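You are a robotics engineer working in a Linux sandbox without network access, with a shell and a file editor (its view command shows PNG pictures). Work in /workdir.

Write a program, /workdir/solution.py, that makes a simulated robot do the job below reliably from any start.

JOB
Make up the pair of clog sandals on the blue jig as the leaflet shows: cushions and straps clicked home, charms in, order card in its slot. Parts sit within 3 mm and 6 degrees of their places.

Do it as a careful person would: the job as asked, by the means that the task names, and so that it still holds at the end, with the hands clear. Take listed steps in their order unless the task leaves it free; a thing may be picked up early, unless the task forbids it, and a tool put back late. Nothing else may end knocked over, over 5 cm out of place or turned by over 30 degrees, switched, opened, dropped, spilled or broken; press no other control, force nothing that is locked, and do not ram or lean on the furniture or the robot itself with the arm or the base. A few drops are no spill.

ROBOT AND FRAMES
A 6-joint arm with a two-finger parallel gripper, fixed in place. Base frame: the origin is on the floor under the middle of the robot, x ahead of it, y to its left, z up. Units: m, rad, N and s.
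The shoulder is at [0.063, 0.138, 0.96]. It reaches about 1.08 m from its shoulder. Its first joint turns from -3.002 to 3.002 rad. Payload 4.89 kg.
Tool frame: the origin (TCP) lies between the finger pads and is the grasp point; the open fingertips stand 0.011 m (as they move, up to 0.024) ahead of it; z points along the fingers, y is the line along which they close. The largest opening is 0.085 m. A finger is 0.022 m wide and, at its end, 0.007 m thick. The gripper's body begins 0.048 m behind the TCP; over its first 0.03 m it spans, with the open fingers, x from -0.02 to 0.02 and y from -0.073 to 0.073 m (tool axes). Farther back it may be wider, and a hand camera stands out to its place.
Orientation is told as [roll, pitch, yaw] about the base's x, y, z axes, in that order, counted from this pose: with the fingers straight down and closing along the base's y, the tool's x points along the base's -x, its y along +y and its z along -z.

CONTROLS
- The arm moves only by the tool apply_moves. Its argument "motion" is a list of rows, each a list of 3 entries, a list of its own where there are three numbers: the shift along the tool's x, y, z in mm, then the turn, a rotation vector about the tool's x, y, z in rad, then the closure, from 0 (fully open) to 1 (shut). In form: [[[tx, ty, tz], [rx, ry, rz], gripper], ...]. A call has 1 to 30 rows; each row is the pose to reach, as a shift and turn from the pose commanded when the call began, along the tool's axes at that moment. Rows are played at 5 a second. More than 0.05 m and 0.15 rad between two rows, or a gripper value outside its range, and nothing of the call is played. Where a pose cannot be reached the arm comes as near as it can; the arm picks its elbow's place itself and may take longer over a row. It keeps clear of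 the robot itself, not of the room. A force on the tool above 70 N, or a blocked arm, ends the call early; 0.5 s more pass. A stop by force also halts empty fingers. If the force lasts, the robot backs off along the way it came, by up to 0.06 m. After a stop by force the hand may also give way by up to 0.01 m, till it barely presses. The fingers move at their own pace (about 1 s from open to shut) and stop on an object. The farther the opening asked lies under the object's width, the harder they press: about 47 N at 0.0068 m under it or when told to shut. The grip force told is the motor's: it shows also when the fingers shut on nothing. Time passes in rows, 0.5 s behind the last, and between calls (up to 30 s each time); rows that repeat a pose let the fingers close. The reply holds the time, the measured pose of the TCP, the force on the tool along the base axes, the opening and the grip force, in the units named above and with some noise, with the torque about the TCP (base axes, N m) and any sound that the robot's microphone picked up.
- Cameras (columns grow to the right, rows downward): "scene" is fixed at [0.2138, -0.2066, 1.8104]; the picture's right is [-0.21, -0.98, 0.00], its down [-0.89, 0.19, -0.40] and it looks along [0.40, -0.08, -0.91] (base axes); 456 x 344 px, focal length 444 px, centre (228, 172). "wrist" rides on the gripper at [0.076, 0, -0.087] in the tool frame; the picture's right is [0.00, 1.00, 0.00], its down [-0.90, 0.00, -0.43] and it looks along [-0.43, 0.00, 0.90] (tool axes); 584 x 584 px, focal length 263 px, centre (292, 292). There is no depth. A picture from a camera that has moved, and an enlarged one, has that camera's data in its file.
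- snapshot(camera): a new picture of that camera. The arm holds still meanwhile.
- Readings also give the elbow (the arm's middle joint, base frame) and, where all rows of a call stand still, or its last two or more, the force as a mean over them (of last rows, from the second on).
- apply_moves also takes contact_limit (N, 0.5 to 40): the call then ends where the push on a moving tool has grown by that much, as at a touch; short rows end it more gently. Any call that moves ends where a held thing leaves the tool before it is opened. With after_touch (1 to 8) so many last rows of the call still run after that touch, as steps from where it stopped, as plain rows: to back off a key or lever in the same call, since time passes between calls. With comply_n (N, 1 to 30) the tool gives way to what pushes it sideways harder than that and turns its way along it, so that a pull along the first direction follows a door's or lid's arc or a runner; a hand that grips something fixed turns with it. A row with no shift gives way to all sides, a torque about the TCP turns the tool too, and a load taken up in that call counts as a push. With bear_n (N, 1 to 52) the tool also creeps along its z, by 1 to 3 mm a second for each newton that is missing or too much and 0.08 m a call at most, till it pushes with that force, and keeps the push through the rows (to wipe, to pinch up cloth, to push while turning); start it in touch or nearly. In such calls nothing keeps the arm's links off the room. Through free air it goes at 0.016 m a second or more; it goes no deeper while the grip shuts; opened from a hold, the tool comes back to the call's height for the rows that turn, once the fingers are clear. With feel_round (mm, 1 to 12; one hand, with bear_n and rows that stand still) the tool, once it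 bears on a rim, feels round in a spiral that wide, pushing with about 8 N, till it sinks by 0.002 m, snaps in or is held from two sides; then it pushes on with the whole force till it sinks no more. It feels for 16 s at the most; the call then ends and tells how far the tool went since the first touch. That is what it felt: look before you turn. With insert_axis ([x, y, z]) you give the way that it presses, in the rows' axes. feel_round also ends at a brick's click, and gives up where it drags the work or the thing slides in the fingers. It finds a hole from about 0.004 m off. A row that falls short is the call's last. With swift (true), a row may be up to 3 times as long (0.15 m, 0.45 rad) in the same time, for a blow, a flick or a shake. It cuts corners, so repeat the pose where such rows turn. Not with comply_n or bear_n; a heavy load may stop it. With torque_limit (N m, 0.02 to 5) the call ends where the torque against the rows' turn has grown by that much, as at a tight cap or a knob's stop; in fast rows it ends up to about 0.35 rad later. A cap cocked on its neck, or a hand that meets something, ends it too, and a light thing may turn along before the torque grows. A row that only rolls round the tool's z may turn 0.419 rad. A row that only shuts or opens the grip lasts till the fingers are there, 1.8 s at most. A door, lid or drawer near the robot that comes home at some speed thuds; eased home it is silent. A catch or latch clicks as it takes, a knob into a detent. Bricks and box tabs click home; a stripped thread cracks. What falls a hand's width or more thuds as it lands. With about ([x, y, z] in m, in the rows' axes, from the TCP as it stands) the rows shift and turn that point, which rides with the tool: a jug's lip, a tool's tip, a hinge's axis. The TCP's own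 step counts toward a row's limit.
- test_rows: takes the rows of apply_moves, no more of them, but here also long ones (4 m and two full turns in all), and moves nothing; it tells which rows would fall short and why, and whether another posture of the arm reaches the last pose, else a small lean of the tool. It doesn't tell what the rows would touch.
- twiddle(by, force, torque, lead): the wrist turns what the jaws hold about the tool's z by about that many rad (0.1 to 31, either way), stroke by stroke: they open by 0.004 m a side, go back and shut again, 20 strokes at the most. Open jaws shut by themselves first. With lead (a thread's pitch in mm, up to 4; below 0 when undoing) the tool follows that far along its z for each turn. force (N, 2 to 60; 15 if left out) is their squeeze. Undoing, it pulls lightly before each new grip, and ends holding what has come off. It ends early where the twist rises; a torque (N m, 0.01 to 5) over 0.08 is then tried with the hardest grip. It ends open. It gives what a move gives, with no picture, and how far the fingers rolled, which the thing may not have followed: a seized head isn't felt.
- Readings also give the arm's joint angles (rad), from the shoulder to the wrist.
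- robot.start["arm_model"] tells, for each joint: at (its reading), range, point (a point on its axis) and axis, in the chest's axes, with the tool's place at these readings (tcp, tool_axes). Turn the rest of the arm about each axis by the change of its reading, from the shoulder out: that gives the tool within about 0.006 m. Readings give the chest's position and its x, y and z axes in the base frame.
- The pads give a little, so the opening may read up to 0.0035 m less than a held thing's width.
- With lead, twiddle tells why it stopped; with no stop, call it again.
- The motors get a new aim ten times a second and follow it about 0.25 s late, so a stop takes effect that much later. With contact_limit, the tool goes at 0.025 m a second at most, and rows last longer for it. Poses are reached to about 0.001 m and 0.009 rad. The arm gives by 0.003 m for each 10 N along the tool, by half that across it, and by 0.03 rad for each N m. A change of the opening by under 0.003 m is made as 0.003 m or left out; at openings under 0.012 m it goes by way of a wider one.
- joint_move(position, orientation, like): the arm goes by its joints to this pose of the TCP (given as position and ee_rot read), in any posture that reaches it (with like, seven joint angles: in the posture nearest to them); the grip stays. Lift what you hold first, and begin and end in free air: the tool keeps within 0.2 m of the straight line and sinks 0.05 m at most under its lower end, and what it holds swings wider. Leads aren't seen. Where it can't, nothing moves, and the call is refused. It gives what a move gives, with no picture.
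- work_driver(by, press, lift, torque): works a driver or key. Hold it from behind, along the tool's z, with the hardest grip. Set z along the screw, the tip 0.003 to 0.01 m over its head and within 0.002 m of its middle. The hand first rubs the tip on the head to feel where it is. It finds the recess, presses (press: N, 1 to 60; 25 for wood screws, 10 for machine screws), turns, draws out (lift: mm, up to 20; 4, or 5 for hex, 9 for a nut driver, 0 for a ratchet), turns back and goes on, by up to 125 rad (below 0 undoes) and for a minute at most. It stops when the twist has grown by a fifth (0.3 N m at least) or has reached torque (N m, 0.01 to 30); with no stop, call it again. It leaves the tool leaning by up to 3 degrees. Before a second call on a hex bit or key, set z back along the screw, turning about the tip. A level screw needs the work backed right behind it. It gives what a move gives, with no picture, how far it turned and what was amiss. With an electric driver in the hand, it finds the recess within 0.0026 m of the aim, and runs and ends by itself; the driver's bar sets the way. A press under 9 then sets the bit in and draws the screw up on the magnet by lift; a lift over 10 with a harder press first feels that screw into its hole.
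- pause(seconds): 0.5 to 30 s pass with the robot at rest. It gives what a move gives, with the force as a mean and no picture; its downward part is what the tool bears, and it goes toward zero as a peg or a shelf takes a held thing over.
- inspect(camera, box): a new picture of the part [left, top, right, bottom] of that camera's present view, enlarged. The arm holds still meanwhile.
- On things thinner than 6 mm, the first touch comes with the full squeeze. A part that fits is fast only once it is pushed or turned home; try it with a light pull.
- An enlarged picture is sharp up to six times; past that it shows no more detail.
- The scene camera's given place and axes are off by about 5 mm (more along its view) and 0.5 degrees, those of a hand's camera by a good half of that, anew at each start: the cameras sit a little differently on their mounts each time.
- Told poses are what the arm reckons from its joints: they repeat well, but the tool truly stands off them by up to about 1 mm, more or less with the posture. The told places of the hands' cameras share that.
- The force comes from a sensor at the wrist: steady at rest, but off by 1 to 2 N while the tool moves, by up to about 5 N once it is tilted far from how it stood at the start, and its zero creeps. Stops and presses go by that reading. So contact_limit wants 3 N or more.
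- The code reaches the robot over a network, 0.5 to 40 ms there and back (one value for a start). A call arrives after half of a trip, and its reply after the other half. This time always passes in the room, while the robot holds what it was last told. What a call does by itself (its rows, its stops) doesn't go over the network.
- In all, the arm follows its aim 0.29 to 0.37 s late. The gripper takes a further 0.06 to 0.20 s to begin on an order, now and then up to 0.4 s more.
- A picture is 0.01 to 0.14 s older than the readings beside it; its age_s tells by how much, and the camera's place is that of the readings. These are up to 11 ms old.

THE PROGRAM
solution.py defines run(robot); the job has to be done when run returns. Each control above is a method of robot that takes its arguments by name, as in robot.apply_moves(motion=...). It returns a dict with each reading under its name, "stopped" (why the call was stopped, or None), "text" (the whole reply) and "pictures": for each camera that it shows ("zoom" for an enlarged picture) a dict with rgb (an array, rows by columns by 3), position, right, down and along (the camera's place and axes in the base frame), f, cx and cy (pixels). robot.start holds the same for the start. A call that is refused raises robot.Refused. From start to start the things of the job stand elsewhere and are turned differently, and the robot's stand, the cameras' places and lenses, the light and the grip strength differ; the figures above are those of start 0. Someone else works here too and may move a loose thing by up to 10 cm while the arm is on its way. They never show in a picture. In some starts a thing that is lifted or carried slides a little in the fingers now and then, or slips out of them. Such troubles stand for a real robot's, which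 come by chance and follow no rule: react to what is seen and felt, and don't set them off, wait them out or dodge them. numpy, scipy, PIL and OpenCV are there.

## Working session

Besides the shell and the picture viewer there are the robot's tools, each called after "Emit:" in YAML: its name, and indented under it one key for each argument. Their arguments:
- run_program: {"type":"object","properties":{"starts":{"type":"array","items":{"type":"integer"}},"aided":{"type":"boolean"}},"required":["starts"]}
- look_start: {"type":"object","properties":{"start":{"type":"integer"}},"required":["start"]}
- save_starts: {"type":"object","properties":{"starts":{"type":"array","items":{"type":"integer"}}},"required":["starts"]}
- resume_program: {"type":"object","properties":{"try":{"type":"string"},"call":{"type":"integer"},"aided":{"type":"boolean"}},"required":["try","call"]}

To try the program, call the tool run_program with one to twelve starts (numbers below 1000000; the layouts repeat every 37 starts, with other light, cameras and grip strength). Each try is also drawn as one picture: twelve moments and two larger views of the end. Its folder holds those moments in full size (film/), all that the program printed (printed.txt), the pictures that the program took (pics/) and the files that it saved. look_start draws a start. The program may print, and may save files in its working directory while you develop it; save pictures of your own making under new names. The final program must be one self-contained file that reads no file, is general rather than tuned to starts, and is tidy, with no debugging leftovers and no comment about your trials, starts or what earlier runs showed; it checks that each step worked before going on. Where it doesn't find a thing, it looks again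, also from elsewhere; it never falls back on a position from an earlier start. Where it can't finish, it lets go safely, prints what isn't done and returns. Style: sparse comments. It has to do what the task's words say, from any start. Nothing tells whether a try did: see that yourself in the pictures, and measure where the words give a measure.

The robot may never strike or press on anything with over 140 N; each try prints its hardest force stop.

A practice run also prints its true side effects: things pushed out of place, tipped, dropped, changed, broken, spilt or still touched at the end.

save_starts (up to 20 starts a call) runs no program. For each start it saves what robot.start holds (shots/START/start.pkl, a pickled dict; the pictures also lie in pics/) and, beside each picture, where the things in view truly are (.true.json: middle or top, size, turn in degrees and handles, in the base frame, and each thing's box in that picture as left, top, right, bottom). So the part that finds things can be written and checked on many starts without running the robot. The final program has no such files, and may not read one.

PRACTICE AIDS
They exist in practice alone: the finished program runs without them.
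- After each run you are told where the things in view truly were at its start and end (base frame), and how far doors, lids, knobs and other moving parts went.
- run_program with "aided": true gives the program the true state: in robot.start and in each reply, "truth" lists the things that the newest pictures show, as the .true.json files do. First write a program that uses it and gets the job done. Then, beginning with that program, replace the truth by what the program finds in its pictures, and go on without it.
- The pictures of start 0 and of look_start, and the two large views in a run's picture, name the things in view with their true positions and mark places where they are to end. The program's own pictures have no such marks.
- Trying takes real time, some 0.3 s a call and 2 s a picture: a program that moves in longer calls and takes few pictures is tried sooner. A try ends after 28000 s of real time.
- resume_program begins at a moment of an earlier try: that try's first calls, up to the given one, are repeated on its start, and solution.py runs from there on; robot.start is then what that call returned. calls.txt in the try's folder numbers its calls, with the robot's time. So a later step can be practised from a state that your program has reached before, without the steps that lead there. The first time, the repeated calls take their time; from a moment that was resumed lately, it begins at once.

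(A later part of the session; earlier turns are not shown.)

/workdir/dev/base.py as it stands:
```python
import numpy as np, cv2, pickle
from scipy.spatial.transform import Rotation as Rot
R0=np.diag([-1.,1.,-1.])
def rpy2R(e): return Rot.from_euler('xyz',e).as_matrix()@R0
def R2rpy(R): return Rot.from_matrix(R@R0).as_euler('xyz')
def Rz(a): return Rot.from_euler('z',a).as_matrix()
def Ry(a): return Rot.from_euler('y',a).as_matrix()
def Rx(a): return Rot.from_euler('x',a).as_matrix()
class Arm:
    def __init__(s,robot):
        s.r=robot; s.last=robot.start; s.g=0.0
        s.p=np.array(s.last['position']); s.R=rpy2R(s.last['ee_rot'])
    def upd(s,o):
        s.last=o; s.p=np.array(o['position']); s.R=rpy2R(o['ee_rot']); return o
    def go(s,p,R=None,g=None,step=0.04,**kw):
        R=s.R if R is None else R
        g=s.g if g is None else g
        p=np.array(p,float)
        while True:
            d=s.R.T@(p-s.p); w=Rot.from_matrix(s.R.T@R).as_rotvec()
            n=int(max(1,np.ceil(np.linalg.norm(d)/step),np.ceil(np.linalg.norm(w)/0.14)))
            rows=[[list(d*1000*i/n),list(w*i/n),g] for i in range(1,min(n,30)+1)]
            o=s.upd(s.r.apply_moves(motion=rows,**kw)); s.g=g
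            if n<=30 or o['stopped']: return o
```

```bash
cd /workdir; ls runs/004_start0/pics; python3 -c "
import cv2
im=cv2.imread('runs/004_start0/pics/003_wrist.png')
cv2.imwrite('tmp/a.png',im)
"
```

```text
000_scene.json
000_scene.png
000_wrist.json
000_wrist.png
004_wrist.json
004_wrist.png
005_zoom.json
005_zoom.png
006_zoom.json
006_zoom.png
007_zoom.json
007_zoom.png
008_zoom.json
008_zoom.png
009_zoom.json
009_zoom.png
010_zoom.json
010_zoom.png
011_zoom.json
011_zoom.png
012_zoom.json
012_zoom.png
013_zoom.json
013_zoom.png
014_zoom.json
014_zoom.png
015_zoom.json
015_zoom.png
016_zoom.json
016_zoom.png[ WARN:0@0.008] global loadsave.cpp:275 findDecoder imread_('runs/004_start0/pics/003_wrist.png'): can't open/read file: check file path/integrity
Traceback (most recent call last):
  File "<string>", line 4, in <module>
    cv2.imwrite('tmp/a.png',im)
    ~~~~~~~~~~~^^^^^^^^^^^^^^^^
cv2.error: OpenCV(4.12.0) /io/opencv/modules/imgcodecs/src/loadsave.cpp:1146: error: (-215:Assertion failed) !_img.empty() in function 'imwrite'
```

View /workdir/tmp/a.png

```text
The path /workdir/tmp/a.png does not exist. Please provide a valid path.
```

View /workdir/runs/004_start0/pics/004_wrist.png

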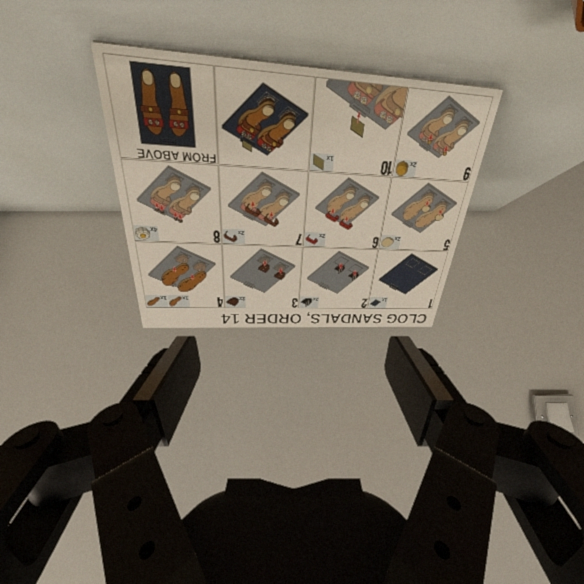

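```bash
cd /workdir; cat > dev/ex1.py <<'E'
def run(robot):
    a=Arm(robot)
    W=Rz(-np.pi/4)
    J=np.array([0.615,-0.27,0])
    def P(u,v,z): return J+W@np.array([u,v,z])
    o=a.go(P(0,0,1.0),W@R0)
    o=a.go(P(0.15,0,1.02),W@Ry(-1.0)@R0); print(o['text'])
    Hm=cv2.getPerspectiveTransform(np.float32([[0,0],[4,0],[4,3],[0,3]]),np.float32([[431,308],[144,308],[103,54],[496,92]]))
    for r in range(3):
        for c in range(4):
            q=cv2.perspectiveTransform(np.float32([[[c,r],[c+1,r],[c+1,r+1],[c,r+1]]]),Hm)[0]
            b=[int(q[:,0].min()-3),int(q[:,1].min()-3),int(q[:,0].max()+3),int(q[:,1].max()+3)]
            z=robot.inspect(camera='wrist',box=b)['pictures']['zoom']
            k=z['f']/263.3
            qq=(q-292)*k+[z['cx'],z['cy']]
            M=cv2.getPerspectiveTransform(np.float32(qq),np.float32([[0,0],[600,0],[600,600],[0,600]]))
            cv2.imwrite(f'cell{r*4+c}.png',cv2.warpPerspective(z['rgb'],M,(600,600),flags=cv2.INTER_CUBIC)[...,::-1])
E
cat dev/base.py dev/ex1.py > solution.py
```

```text
(no output)
```

Emit:
run_program:
  starts: [0]
  aided: true

```text
start 0: the program ran to its end; ended at 6 s after 14 calls; force stops 0; side effects: none; picture: runs/005_start0/film.png
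truly, at the start (base frame, m): pinned heel tip middle [0.769, 0.044, 0.771], turned -27.0 degrees; clog heel middle [0.812, -0.041, 0.757], turned 130.0 degrees; left clog sole middle [0.757, -0.127, 0.769], turned -45.0 degrees; daisy charm middle [0.904, 0.01, 0.759], turned -153.0 degrees; daisy charm middle [0.853, -0.11, 0.759], turned -14.0 degrees; stud charm middle [0.839, 0.106, 0.759], turned -138.0 degrees; pinned heel tip middle [0.329, -0.414, 0.771], turned -45.0 degrees; clog heel middle [0.392, -0.477, 0.757], turned -45.0 degrees; right clog sole middle [0.484, -0.414, 0.769], turned -45.0 degrees; daisy charm middle [0.29, -0.506, 0.759], turned 131.0 degrees; daisy charm middle [0.571, -0.593, 0.759], turned 121.0 degrees; stud charm middle [0.321, -0.633, 0.749], turned -23.0 degrees; order card middle [0.598, -0.535, 0.774], turned -135.0 degrees; heel cushion middle [0.882, 0.093, 0.752], turned 134.0 degrees; heel cushion middle [0.334, -0.551, 0.753], turned 161.0 degrees; toe strap middle [0.942, -0.119, 0.764], turned -125.0 degrees
truly, at the end (base frame, m): pinned heel tip middle [0.769, 0.044, 0.771], turned -27.0 degrees; clog heel middle [0.812, -0.041, 0.757], turned 130.0 degrees; left clog sole middle [0.757, -0.127, 0.769], turned -45.0 degrees; daisy charm middle [0.904, 0.01, 0.759], turned -153.0 degrees; daisy charm middle [0.853, -0.11, 0.759], turned -14.0 degrees; stud charm middle [0.839, 0.106, 0.759], turned -138.0 degrees; pinned heel tip middle [0.329, -0.414, 0.771], turned -45.0 degrees; clog heel middle [0.392, -0.477, 0.757], turned -45.0 degrees; right clog sole middle [0.484, -0.414, 0.769], turned -45.0 degrees; daisy charm middle [0.29, -0.506, 0.759], turned 131.0 degrees; daisy charm middle [0.571, -0.593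, 0.759], turned 121.0 degrees; stud charm middle [0.321, -0.633, 0.749], turned -23.0 degrees; order card middle [0.598, -0.535, 0.774], turned -135.0 degrees; heel cushion middle [0.882, 0.093, 0.752], turned 134.0 degrees; heel cushion middle [0.334, -0.551, 0.753], turned 161.0 degrees; toe strap middle [0.942, -0.119, 0.764], turned -125.0 degrees
time_s: 5.2
position: [0.7204, -0.3754, 1.0208]
ee_rot: [0.007, -1.004, -0.789]
ft_force: [0.5, 0.1, -1.1]
moment: [-0.09, 0.01, -0.08]
grip_width: 0.0852
grasp_force: 0.0
joint angles: [-0.661, 0.506, 0.0, 1.806, 3.314, 1.67, 0.068]
elbow: [0.2271, -0.1208, 1.3319]
joints allow a turn about the tool's z of: [2.967, -3.142]
chest position: [0.0001, -0.0, 0.96]
chest axes: [[1.0, 0.0, 0.0], [0.0, 1.0, 0.0], [0.0, 0.0, 1.0]]
```

```bash
cd /workdir; ls runs/005_start0; python3 -c "
import cv2,numpy as np,glob
c=[cv2.imread(glob.glob(f'runs/005_start0/**/cell{i}.png',recursive=True)[0]) for i in range(12)]
c=[cv2.convertScaleAbs(x,alpha=1.35) for x in c]
cv2.imwrite('tmp/l0.png',np.vstack([np.hstack(c[0:3]),np.hstack(c[3:6])]))
cv2.imwrite('tmp/l1.png',np.vstack([np.hstack(c[6:9]),np.hstack(c[9:12])]))
"
```

```text
calls.txt
cell0.png
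cell1.png
cell10.png
cell11.png
cell2.png
cell3.png
cell4.png
cell5.png
cell6.png
cell7.png
cell8.png
cell9.png
film
film.png
pics
printed.txt
solution.py
```

View /workdir/tmp/l0.png

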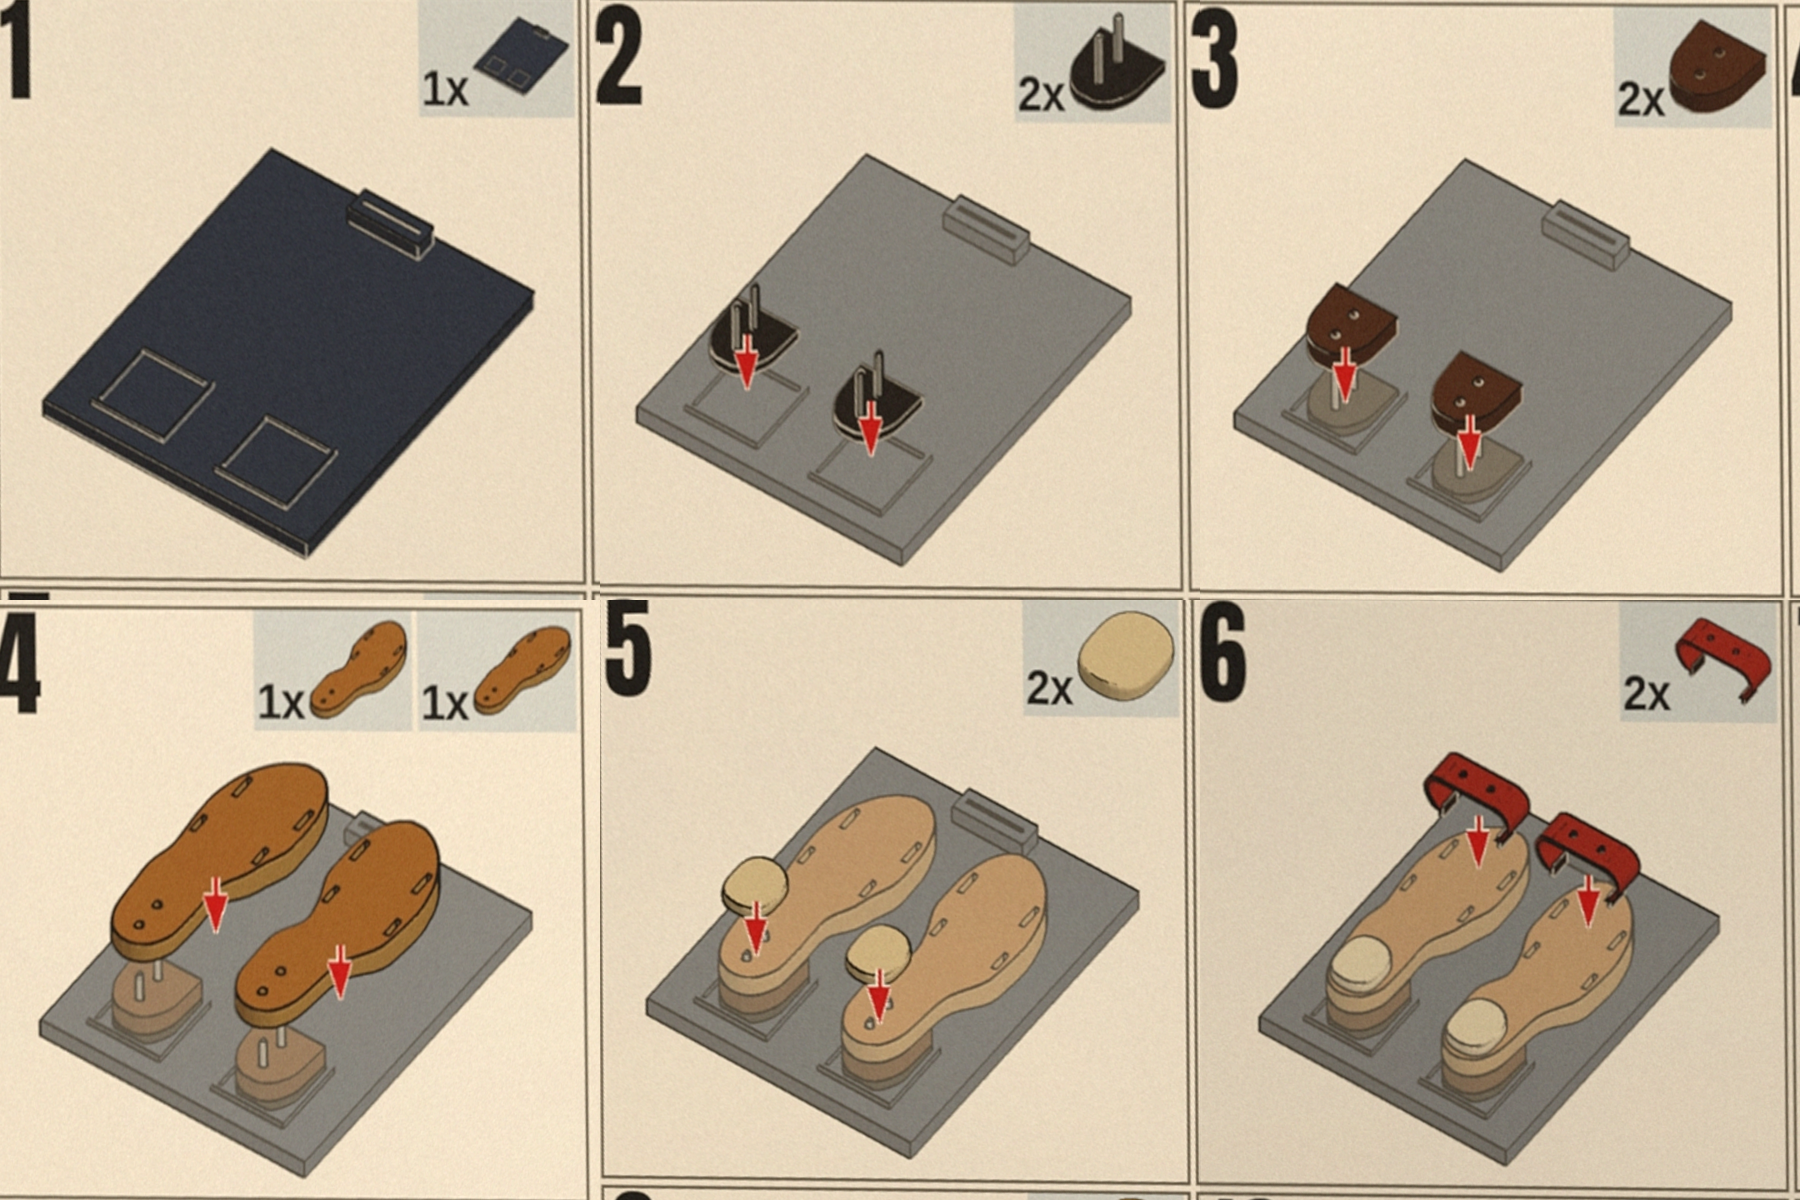

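View /workdir/tmp/l1.png

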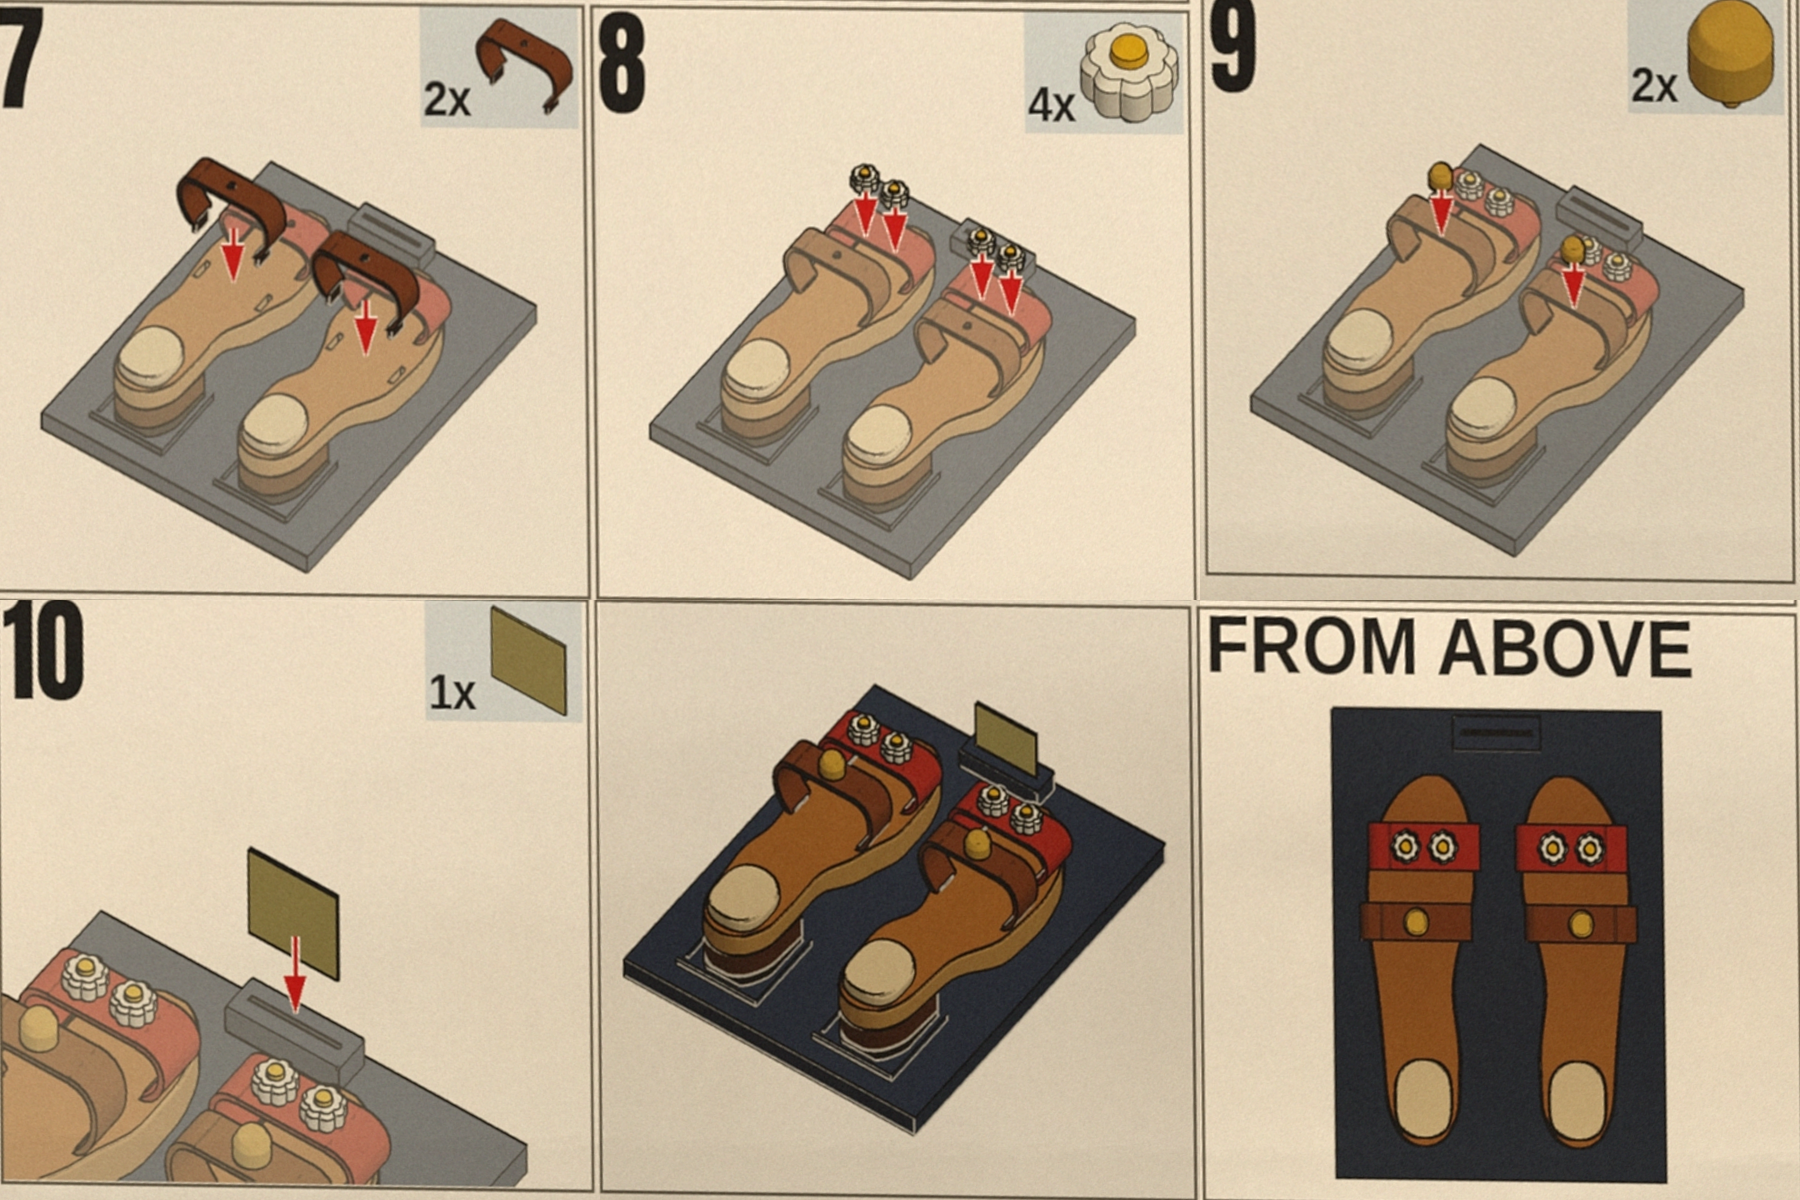

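```bash
cd /workdir; cat > tmp/st.py <<'E'
import json,sys,numpy as np,collections
c,s_=np.cos(-np.pi/4),np.sin(-np.pi/4)
W=np.array([[c,-s_],[s_,c]])
A=collections.defaultdict(list)
for s in range(20):
    T=[]
    for cam in('scene','wrist'):
        for t in json.load(open(f'shots/{s}/pics/000_{cam}.true.json'))['things']:
            if not any(t['centre']==u['centre'] for u in T): T.append(t)
    card=[t for t in T if t['name']=='order card']
    L=[t for t in T if t['name'].startswith('left')];R=[t for t in T if t['name'].startswith('right')]
    print(s,len(T),[(t['centre'][:2],t['yaw']) for t in L+R+card], set(t['name'] for t in T)-{'pinned heel tip','clog heel','left clog sole','right clog sole','daisy charm','stud charm','order card','heel cushion','toe strap','instep strap'})
    if not card: continue
    J=np.array(card[0]['centre'][:2])-W@np.array([0.175,-0.2])
    for t in T:
        uv=W.T@(np.array(t['centre'][:2])-J)
        A[t['name']].append((s,int(uv[0]*1000),int(uv[1]*1000),int(t['foot_top_z'][0]*1000),t['tilt']))
for k,v in A.items():
    print(k,len(v),collections.Counter(x[4] for x in v).most_common())
    a=np.array(v); print('   u',a[:,1].min(),a[:,1].max(),'|v|',abs(a[:,2]).min(),abs(a[:,2]).max())
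    print('   odd',[x for x in v if x[4] not in(0,3) and not (x[4]==90 and 'strap' in k and x[3]==749)])
E
python3 tmp/st.py
```

```text
0 16 [([0.757, -0.127], -45.0), ([0.484, -0.414], -45.0), ([0.598, -0.535], -135.0)] set()
1 16 [([0.615, -0.127], -45.0), ([0.332, -0.41], -45.0), ([0.457, -0.534], -135.0)] set()
2 16 [([0.757, -0.127], -45.0), ([0.473, -0.41], -45.0), ([0.598, -0.534], -135.0)] set()
3 16 [([0.757, -0.127], -45.0), ([0.473, -0.41], -45.0), ([0.598, -0.534], -135.0)] set()
4 16 [([0.58, -0.162], -45.0), ([0.313, -0.452], -55.0), ([0.421, -0.57], -135.0)] set()
5 16 [([0.58, -0.233], -45.0), ([0.297, -0.516], -45.0), ([0.421, -0.641], -135.0)] set()
6 16 [([0.58, -0.162], -45.0), ([0.297, -0.446], -45.0), ([0.421, -0.57], -135.0)] set()
7 16 [([0.694, -0.156], -40.0), ([0.403, -0.41], -45.0), ([0.527, -0.534], -135.0)] set()
8 16 [([0.58, -0.162], -45.0), ([0.297, -0.446], -45.0), ([0.421, -0.57], -135.0)] set()
9 16 [([0.615, -0.056], -45.0), ([0.332, -0.34], -45.0), ([0.457, -0.464], -135.0)] set()
10 16 [([0.615, -0.127], -45.0), ([0.332, -0.41], -45.0), ([0.457, -0.534], -135.0)] set()
11 16 [([0.686, -0.268], -45.0), ([0.403, -0.552], -45.0), ([0.527, -0.676], -135.0)] set()
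12 16 [([0.651, -0.091], -45.0), ([0.367, -0.375], -45.0), ([0.492, -0.499], -135.0)] set()
13 16 [([0.545, -0.127], -45.0), ([0.261, -0.41], -45.0), ([0.386, -0.534], -135.0)] set()
14 16 [([0.792, -0.162], -45.0), ([0.509, -0.446], -45.0), ([0.633, -0.57], -135.0)] set()
15 16 [([0.651, -0.091], -45.0), ([0.367, -0.375], -45.0), ([0.492, -0.499], -135.0)] set()
16 16 [([0.686, -0.198], -45.0), ([0.403, -0.481], -45.0), ([0.527, -0.605], -135.0)] set()
17 16 [([0.545, -0.198], -45.0), ([0.261, -0.481], -45.0), ([0.386, -0.605], -135.0)] set()
18 16 [([0.757, -0.127], -45.0), ([0.473, -0.41], -45.0), ([0.598, -0.534], -135.0)] set()
19 16 [([0.686, -0.198], -45.0), ([0.403, -0.481], -45.0), ([0.527, -0.605], -135.0)] set()
pinned heel tip 40 [(0, 35), (11, 2), (17, 1), (16, 1), (13, 1)]
   u -142 4 |v| 286 455
   odd [(3, -9, -453, 740, 11), (5, -19, 451, 737, 17), (7, -43, 451, 740, 16), (9, -7, -455, 740, 11), (10, 0, -453, 740, 13)]
clog heel 40 [(0, 35), (13, 2), (12, 1), (14, 1), (15, 1)]
   u -142 224 |v| 215 455
   odd [(5, -28, -453, 739, 12), (7, 223, 319, 739, 14), (8, 224, -287, 737, 13), (14, -142, -446, 738, 15), (18, 14, -455, 737, 13)]
left clog sole 20 [(0, 20)]
   u -1 25 |v| 185 200
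   odd []
daisy charm 70 [(0, 57), (90, 5), (43, 4), (180, 2), (163, 1), (44, 1)]
   u -162 246 |v| 157 492
   odd [(1, 246, 413, 740, 180), (2, 90, -433, 742, 43), (4, -97, 461, 738, 90), (5, -161, 409, 733, 43), (6, -60, -421, 745, 90), (11, 199, -488, 738, 90), (12, 150, 387, 740, 43), (12, -27, -486, 740, 180), (15, 159, -485, 736, 163), (16, 172, -492, 736, 90), (17, 180, 432, 740, 44), (19, 90, -460, 736, 90), (19, 166, -447, 731, 43)]
stud charm 34 [(0, 28), (180, 3), (90, 2), (48, 1)]
   u -120 259 |v| 263 499
   odd [(0, 48, -465, 739, 90), (8, 139, -499, 734, 48), (11, 259, -356, 737, 90), (12, 250, 387, 740, 180), (15, 235, -467, 740, 180), (18, 186, 362, 749, 180)]
right clog sole 20 [(0, 20)]
   u -1 15 |v| 192 200
   odd []
order card 20 [(3, 20)]
   u 175 175 |v| 200 200
   odd []
heel cushion 40 [(0, 31), (22, 2), (20, 2), (21, 2), (16, 1), (23, 1), (17, 1)]
   u -158 6 |v| 208 451
   odd [(0, -68, 444, 740, 22), (1, -158, 421, 740, 20), (4, -4, -451, 739, 16), (5, -128, -441, 737, 21), (6, -153, 376, 738, 23), (8, -105, -448, 739, 17), (16, -39, 444, 738, 21), (17, -153, -364, 738, 20), (19, -155, 208, 739, 22)]
toe strap 29 [(90, 21), (0, 5), (76, 1), (68, 1), (67, 1)]
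   u -168 228 |v| 205 412
   odd [(1, 224, 269, 736, 76), (3, 228, 285, 736, 68), (15, -168, 330, 736, 67)]
instep strap 7 [(90, 3), (86, 2), (93, 1), (0, 1)]
   u 154 222 |v| 283 415
   odd [(2, 206, 415, 739, 93), (14, 191, 355, 744, 86), (14, 222, -322, 738, 86)]
```

View /workdir/tmp/m1.png

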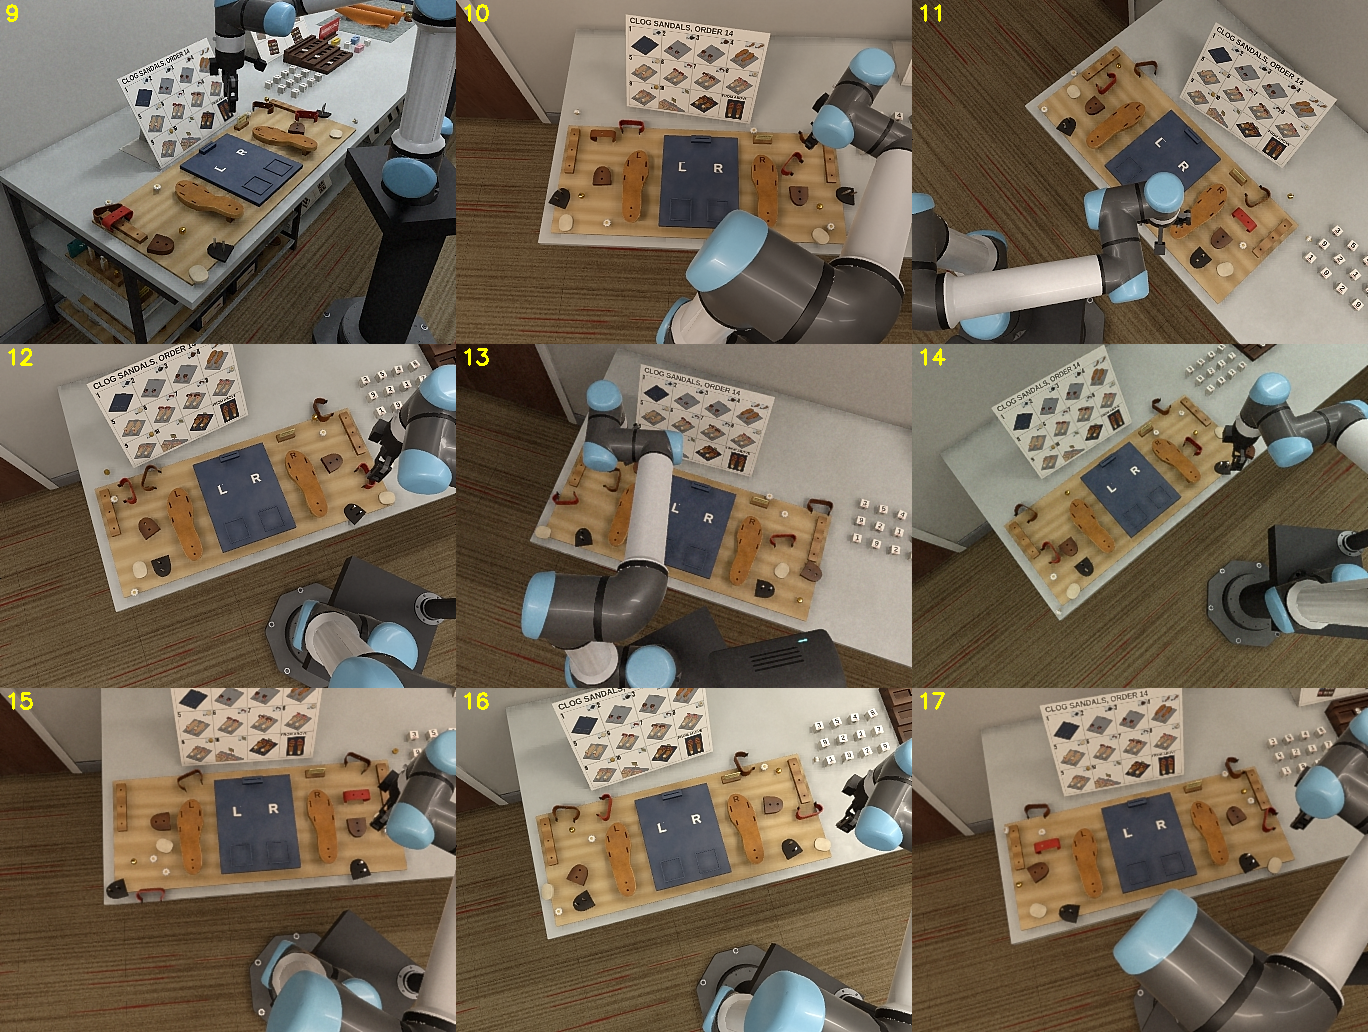

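```bash
cd /workdir; cat > tmp/cam.py <<'E'
import sys; sys.path.insert(0,'dev')
from base import *
ims=[]
for s in range(20):
    d=pickle.load(open(f'shots/{s}/start.pkl','rb'))
    w=d['pictures']['wrist']; am=d['arm_model']
    R=np.array(am['tool_axes']).T; p=np.array(am['tcp'])+d['chest position']
    Rc=np.array([w['right'],w['down'],w['along']]).T
    g=cv2.cvtColor(w['rgb'],cv2.COLOR_RGB2GRAY).astype(float)
    # palm notch and finger top
    col=g[465:495,330:350].mean(1); e=np.argmin(np.diff(col))
    print(s,np.round(R.T@(w['position']-p)*1000,1),np.round((R.T@Rc)[:,2],4),np.round((R.T@Rc)[:,0],4),e+465)
    ims.append(cv2.resize(w['rgb'][320:500,130:300],None,fx=2,fy=2))
cv2.imwrite('tmp/a.png',np.vstack([np.hstack(ims[:4]),np.hstack(ims[4:8])])[...,::-1])
E
python3 tmp/cam.py; pip list 2>/dev/null | head -40; which gcc g++ cc
```

```text
0 [ 76.5   0.7 -85.6] [-0.4314  0.0011  0.9021] [-7.0e-04  1.0e+00 -1.5e-03] 477
1 [ 75.6   0.1 -85.9] [-0.4298  0.001   0.9028] [ 1.3e-03  1.0e+00 -5.0e-04] 477
2 [ 75.8  -0.8 -85.7] [-4.308e-01 -1.000e-04  9.025e-01] [-1.8e-03  1.0e+00 -9.0e-04] 477
3 [ 77.2   0.2 -86. ] [-4.288e-01 -9.000e-04  9.034e-01] [-8.e-04  1.e+00  6.e-04] 468
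4 [ 75.9   0.1 -85.8] [-0.4302 -0.0012  0.9027] [-5.e-04  1.e+00  1.e-03] 471
5 [ 76.5  -0.8 -85.8] [-4.303e-01 -6.000e-04  9.027e-01] [-1.1e-03  1.0e+00  2.0e-04] 477
6 [ 75.9  -0.7 -85.7] [-0.4298 -0.0011  0.9029] [-2.7e-03  1.0e+00 -1.0e-04] 470
7 [ 77.3   0.3 -85.4] [-0.4294  0.      0.9032] [2.e-04 1.e+00 1.e-04] 466
8 [ 76.3  -0.9 -85.7] [-4.307e-01 -3.000e-04  9.025e-01] [5.e-04 1.e+00 5.e-04] 471
9 [ 75.6   0.3 -85.7] [-4.314e-01  8.000e-04  9.020e-01] [-5.0e-04  1.0e+00 -1.2e-03] 477
10 [ 77.1   0.6 -85.5] [-4.317e-01 -9.000e-04  9.020e-01] [-8.e-04  1.e+00  7.e-04] 471
11 [ 76.8  -0.7 -85.7] [-4.310e-01 -8.000e-04  9.024e-01] [1.e-04 1.e+00 9.e-04] 467
12 [ 75.8   0.  -85.6] [-4.308e-01  2.000e-04  9.025e-01] [-0.e+00  1.e+00 -2.e-04] 475
13 [ 77.5  -0.3 -85.3] [-4.292e-01 -8.000e-04  9.032e-01] [-0.0019  1.      0.    ] 478
14 [ 75.5   0.4 -85.9] [-0.4305 -0.002   0.9026] [-0.0014  1.      0.0016] 470
15 [ 75.2   0.3 -85.7] [-4.299e-01  6.000e-04  9.029e-01] [ 3.e-04  1.e+00 -5.e-04] 466
16 [ 76.3  -0.8 -86.1] [-4.309e-01  1.000e-04  9.025e-01] [-4.e-04  1.e+00 -3.e-04] 483
17 [ 76.2  -0.5 -85.9] [-0.4301  0.0016  0.9028] [ 6.0e-04  1.0e+00 -1.5e-03] 475
18 [ 76.3  -0.8 -86.1] [-4.294e-01  5.000e-04  9.032e-01] [-1.e-04  1.e+00 -6.e-04] 475
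19 [ 75.8   0.5 -85.6] [-4.312e-01  3.000e-04  9.023e-01] [-5.e-04  1.e+00 -5.e-04] 474which: no gcc in (/usr/local/sbin:/usr/local/bin:/usr/sbin:/usr/bin:/sbin:/bin)
which: no g++ in (/usr/local/sbin:/usr/local/bin:/usr/sbin:/usr/bin:/sbin:/bin)
which: no cc in (/usr/local/sbin:/usr/local/bin:/usr/sbin:/usr/bin:/sbin:/bin)
```

```bash
cd /workdir
cat >> dev/base.py <<'E'
CAM=np.array([0.0762,0,-0.0857]); CT=np.radians(25.5)
def view_pose(X,yaw,phi,d):
    tilt=max(0,phi-CT)
    R=Rz(yaw)@Ry(-tilt)@R0
    dirn=Rz(yaw)@np.array([np.sin(phi),0,-np.cos(phi)])
    return np.array(X)-d*dirn-R@CAM,R
def zoom_at(robot,a,X,rad):
    c=a.p+a.R@CAM
    Rc=a.R@np.array([[0,1,0],[-np.cos(CT),0,-np.sin(CT)],[-np.sin(CT),0,np.cos(CT)]]).T
    q=Rc.T@(np.array(X)-c); u,v=q[:2]/q[2]*263.3+292; r=max(49,rad/q[2]*263.3)
    return robot.inspect(camera='wrist',box=[int(max(0,u-r)),int(max(0,v-r)),int(min(584,u+r)),int(min(584,v+r))])['pictures']['zoom']
E
cat > dev/ex1.py <<'E'
def run(robot):
    a=Arm(robot)
    W=Rz(-np.pi/4)
    J=np.array([0.615,-0.269,0])
    def P(u,v,z): return J+W@np.array([u,v,z])
    out=[]
    def shot(name,X,yaw,phi,d,rad):
        p,R=view_pose(X,np.radians(yaw-45),np.radians(phi),d)
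        if np.linalg.norm(p-a.p)>0.05 and min(p[2],a.p[2])<0.88: a.go([a.p[0],a.p[1],max(a.p[2],0.88)])
        a.go(p,R); a.go(p,R)
        z=zoom_at(robot,a,X,rad) if rad else robot.snapshot(camera='wrist')['pictures']['wrist']
        out.append((name,z,a.p,a.R,a.last['joint angles'])); print(name,np.round((a.p-p)*1000,1),a.last['stopped'])
    a.go(P(0,0,1.0),W@R0)
    for yaw,phi,d in[(0,0,0.33),(0,20,0.3),(90,5,0.3),(-90,5,0.3),(160,5,0.3),(0,45,0.3),(70,45,0.3),(-70,45,0.3)]:
        shot('jig',P(0,0,0.76),yaw,phi,d,0)
    for yaw,phi,d in[(0,0,0.19),(0,50,0.2),(90,50,0.2)]:
        shot('pocket',P(-0.085,-0.05,0.76),yaw,phi,d,0.05)
        shot('slot',P(0.14,0,0.77),yaw,phi,d,0.04)
    things={'sole':([0.484,-0.414,0.78],0.13),'tip':([0.329,-0.414,0.765],0.045),'heel':([0.392,-0.477,0.757],0.045),'cushion':([0.334,-0.551,0.753],0.04),'daisy':([0.29,-0.506,0.759],0.02),'studl':([0.321,-0.633,0.749],0.02),'rack':(P(0.11,-0.42,0.76),0.09),'toeup':(P(0.1,-0.3,0.77),0.06),'instep':(P(0.2,-0.34,0.76),0.06),'card':([0.598,-0.535,0.774],0.045),'toel':([0.942,-0.119,0.764],0.055)}
    for n,(X,r) in things.items():
        for yaw,phi,d in[(0,0,0.21),(0,60,0.22),(90,60,0.22),(-90,60,0.22)]:
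            if n=='toel' and yaw==-90: continue
            shot(n,X,yaw,phi,d+(0.05 if n=='sole' else 0),r)
    pickle.dump(out,open('shots.pkl','wb'))
E
cat dev/base.py dev/ex1.py > solution.py
```

```text
(no output)
```

Emit:
run_program:
  starts: [0]
  aided: true

```text
start 0: the program ran to its end; ended at 259 s after 216 calls; force stops 0; side effects: none; picture: runs/006_start0/film.png
truly, at the start (base frame, m): pinned heel tip middle [0.769, 0.044, 0.771], turned -27.0 degrees; clog heel middle [0.812, -0.041, 0.757], turned 130.0 degrees; left clog sole middle [0.757, -0.127, 0.769], turned -45.0 degrees; daisy charm middle [0.904, 0.01, 0.759], turned -153.0 degrees; daisy charm middle [0.853, -0.11, 0.759], turned -14.0 degrees; stud charm middle [0.839, 0.106, 0.759], turned -138.0 degrees; pinned heel tip middle [0.329, -0.414, 0.771], turned -45.0 degrees; clog heel middle [0.392, -0.477, 0.757], turned -45.0 degrees; right clog sole middle [0.484, -0.414, 0.769], turned -45.0 degrees; daisy charm middle [0.29, -0.506, 0.759], turned 131.0 degrees; daisy charm middle [0.571, -0.593, 0.759], turned 121.0 degrees; stud charm middle [0.321, -0.633, 0.749], turned -23.0 degrees; order card middle [0.598, -0.535, 0.774], turned -135.0 degrees; heel cushion middle [0.882, 0.093, 0.752], turned 134.0 degrees; heel cushion middle [0.334, -0.551, 0.753], turned 161.0 degrees; toe strap middle [0.942, -0.119, 0.764], turned -125.0 degrees
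truly, at the end (base frame, m): pinned heel tip middle [0.769, 0.044, 0.771], turned -27.0 degrees; clog heel middle [0.812, -0.041, 0.757], turned 130.0 degrees; left clog sole middle [0.757, -0.127, 0.769], turned -45.0 degrees; daisy charm middle [0.904, 0.01, 0.759], turned -153.0 degrees; daisy charm middle [0.853, -0.11, 0.759], turned -14.0 degrees; stud charm middle [0.839, 0.106, 0.759], turned -138.0 degrees; pinned heel tip middle [0.329, -0.414, 0.771], turned -45.0 degrees; clog heel middle [0.392, -0.477, 0.757], turned -45.0 degrees; right clog sole middle [0.484, -0.414, 0.769], turned -45.0 degrees; daisy charm middle [0.29, -0.506, 0.759], turned 131.0 degrees; daisy charm middle [0.571, -0.593, 0.759], turned 121.0 degrees; stud charm middle [0.321, -0.633, 0.749], turned -23.0 degrees; order card middle [0.598, -0.535, 0.774], turned -135.0 degrees; heel cushion middle [0.882, 0.093, 0.752], turned 134.0 degrees; heel cushion middle [0.334, -0.551, 0.753], turned 161.0 degrees; toe strap middle [0.942, -0.119, 0.764], turned -125.0 degrees
jig [ 0.1 -0.1  0.3] None
jig [-0.1 -0.1  0.1] None
jig [0.7 0.  0. ] None
jig [35.3 35.7 -0.2] None
jig [ 0.5 -0.6  0.7] None
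jig [ 0.2 -0.2 -0.2] None
jig [ 0.6  0.4 -0.4] None
jig [ 0.6 -0.4  0.4] None
pocket [-0.4 -0.4  0. ] None
slot [-0.7  0.2 -0.3] None
pocket [-0.3  0.6  0.7] None
slot [-0.2 -0.4  0.4] None
pocket [0.2 0.3 0.1] None
slot [-0.3 -0.6 -0.1] None
sole [-0.7 -0.6  0.2] None
sole [-0.4 -0.5  0.3] None
sole [0.  0.3 0.2] None
sole [ 0.7 -0.5  0.4] None
tip [-0.4 -0.3  0.6] None
tip [-0.  -0.5 -0.6] None
tip [ 0.4 -0.7  0.3] None
tip [-74.5 -77.3  23.2] None
heel [-0.1 -0.1  0.3] None
heel [-0.2 -0.3 -0. ] None
heel [ 0.7 -0.5  0.4] None
heel [-72.4 -74.6  27.2] None
cushion [ 0.   0.2 -0.3] None
cushion [-0.2  0.2 -0.1] None
cushion [-0.5 -0.3 -0.7] None
cushion [-77.5 -79.6  32.7] None
daisy [-0.4  0.1  0.4] None
daisy [-0.  -0.5 -0.2] None
daisy [ 0.6 -0.2  0.3] None
daisy [-79.8 -82.2  28. ] None
studl [-0.5  0.4 -0.2] None
studl [ 0.1 -0.8 -0.3] None
studl [ 0.4 -0.   0.3] None
studl [ 0.2 -0.7 -0. ] None
rack [-0.1 -0.9 -0.2] None
rack [-0.1 -0.1 -1.1] None
rack [-0.5 -0.8 -0.2] None
rack [-75.  -76.9  26.3] None
toeup [-0.2 -0.1 -0.4] None
toeup [-0.3  0.4 -0.3] None
toeup [ 0.1 -0.7 -0. ] None
toeup [-70.7 -71.7  17.4] None
instep [-0.5 -0.1 -0.6] None
instep [ 0.2 -0.6 -0.3] None
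instep [0.7 0.3 0.4] None
instep [-94.8 -91.   31.3] None
card [-0.2 -0.4 -0.3] None
card [-0.2 -0.4 -0.7] None
card [-0.3 -0.1 -0.3] None
card [ 0.1  0.2 -0.2] None
toel [-46.  -37.4  -1.3] None
toel [0.4 0.2 0.1] None
toel [ 0.9 -0.2  0.2] None
```

```bash
cd /workdir; cat > tmp/v.py <<'E'
import pickle,sys,cv2,numpy as np
S=pickle.load(open(sys.argv[1],'rb'))
idx=[int(x) for x in sys.argv[3:]]; nc=int(sys.argv[2])
ims=[]
for i in idx:
    im=S[i][1]['rgb']; c=np.zeros((584,584,3),np.uint8); c[:im.shape[0],:im.shape[1]]=im[:584,:584]
    c=(255*(c/255.)**0.75).astype(np.uint8)[::-1,::-1].copy(); cv2.putText(c,str(i),(5,25),0,0.8,(255,255,0),2); ims.append(c)
while len(ims)%nc: ims.append(ims[0]*0)
cv2.imwrite('tmp/a.png',np.vstack([np.hstack(ims[i:i+nc]) for i in range(0,len(ims),nc)])[...,::-1])
E
python3 tmp/v.py runs/006_start0/shots.pkl 3 8 10 9 14 15 16
```

```text
(no output)
```

View /workdir/tmp/a.png

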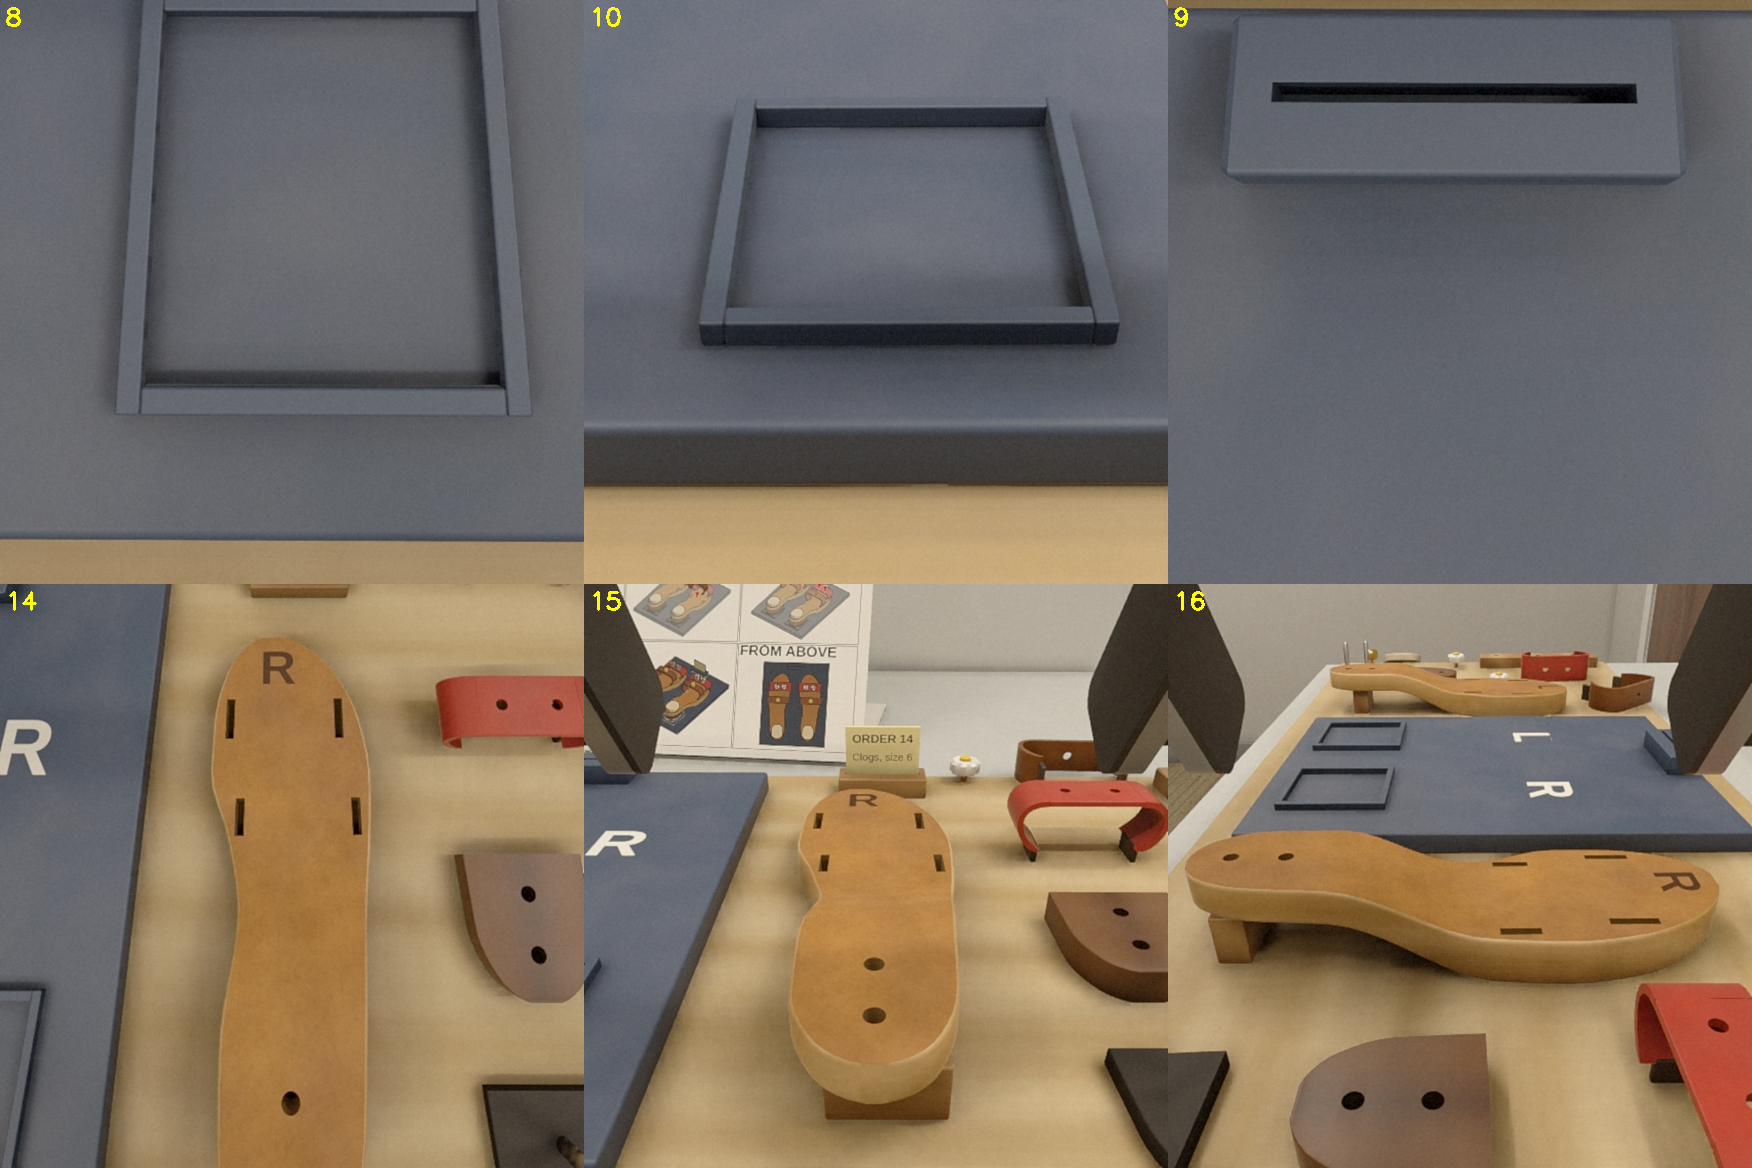

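```bash
cd /workdir; python3 tmp/v.py runs/006_start0/shots.pkl 3 18 19 20 22 27 28 30 31 35; cp tmp/a.png tmp/b.png;  python3 tmp/v.py runs/006_start0/shots.pkl 3 38 42 43 44 46 47 50 51 55
```

```text
(no output)
```

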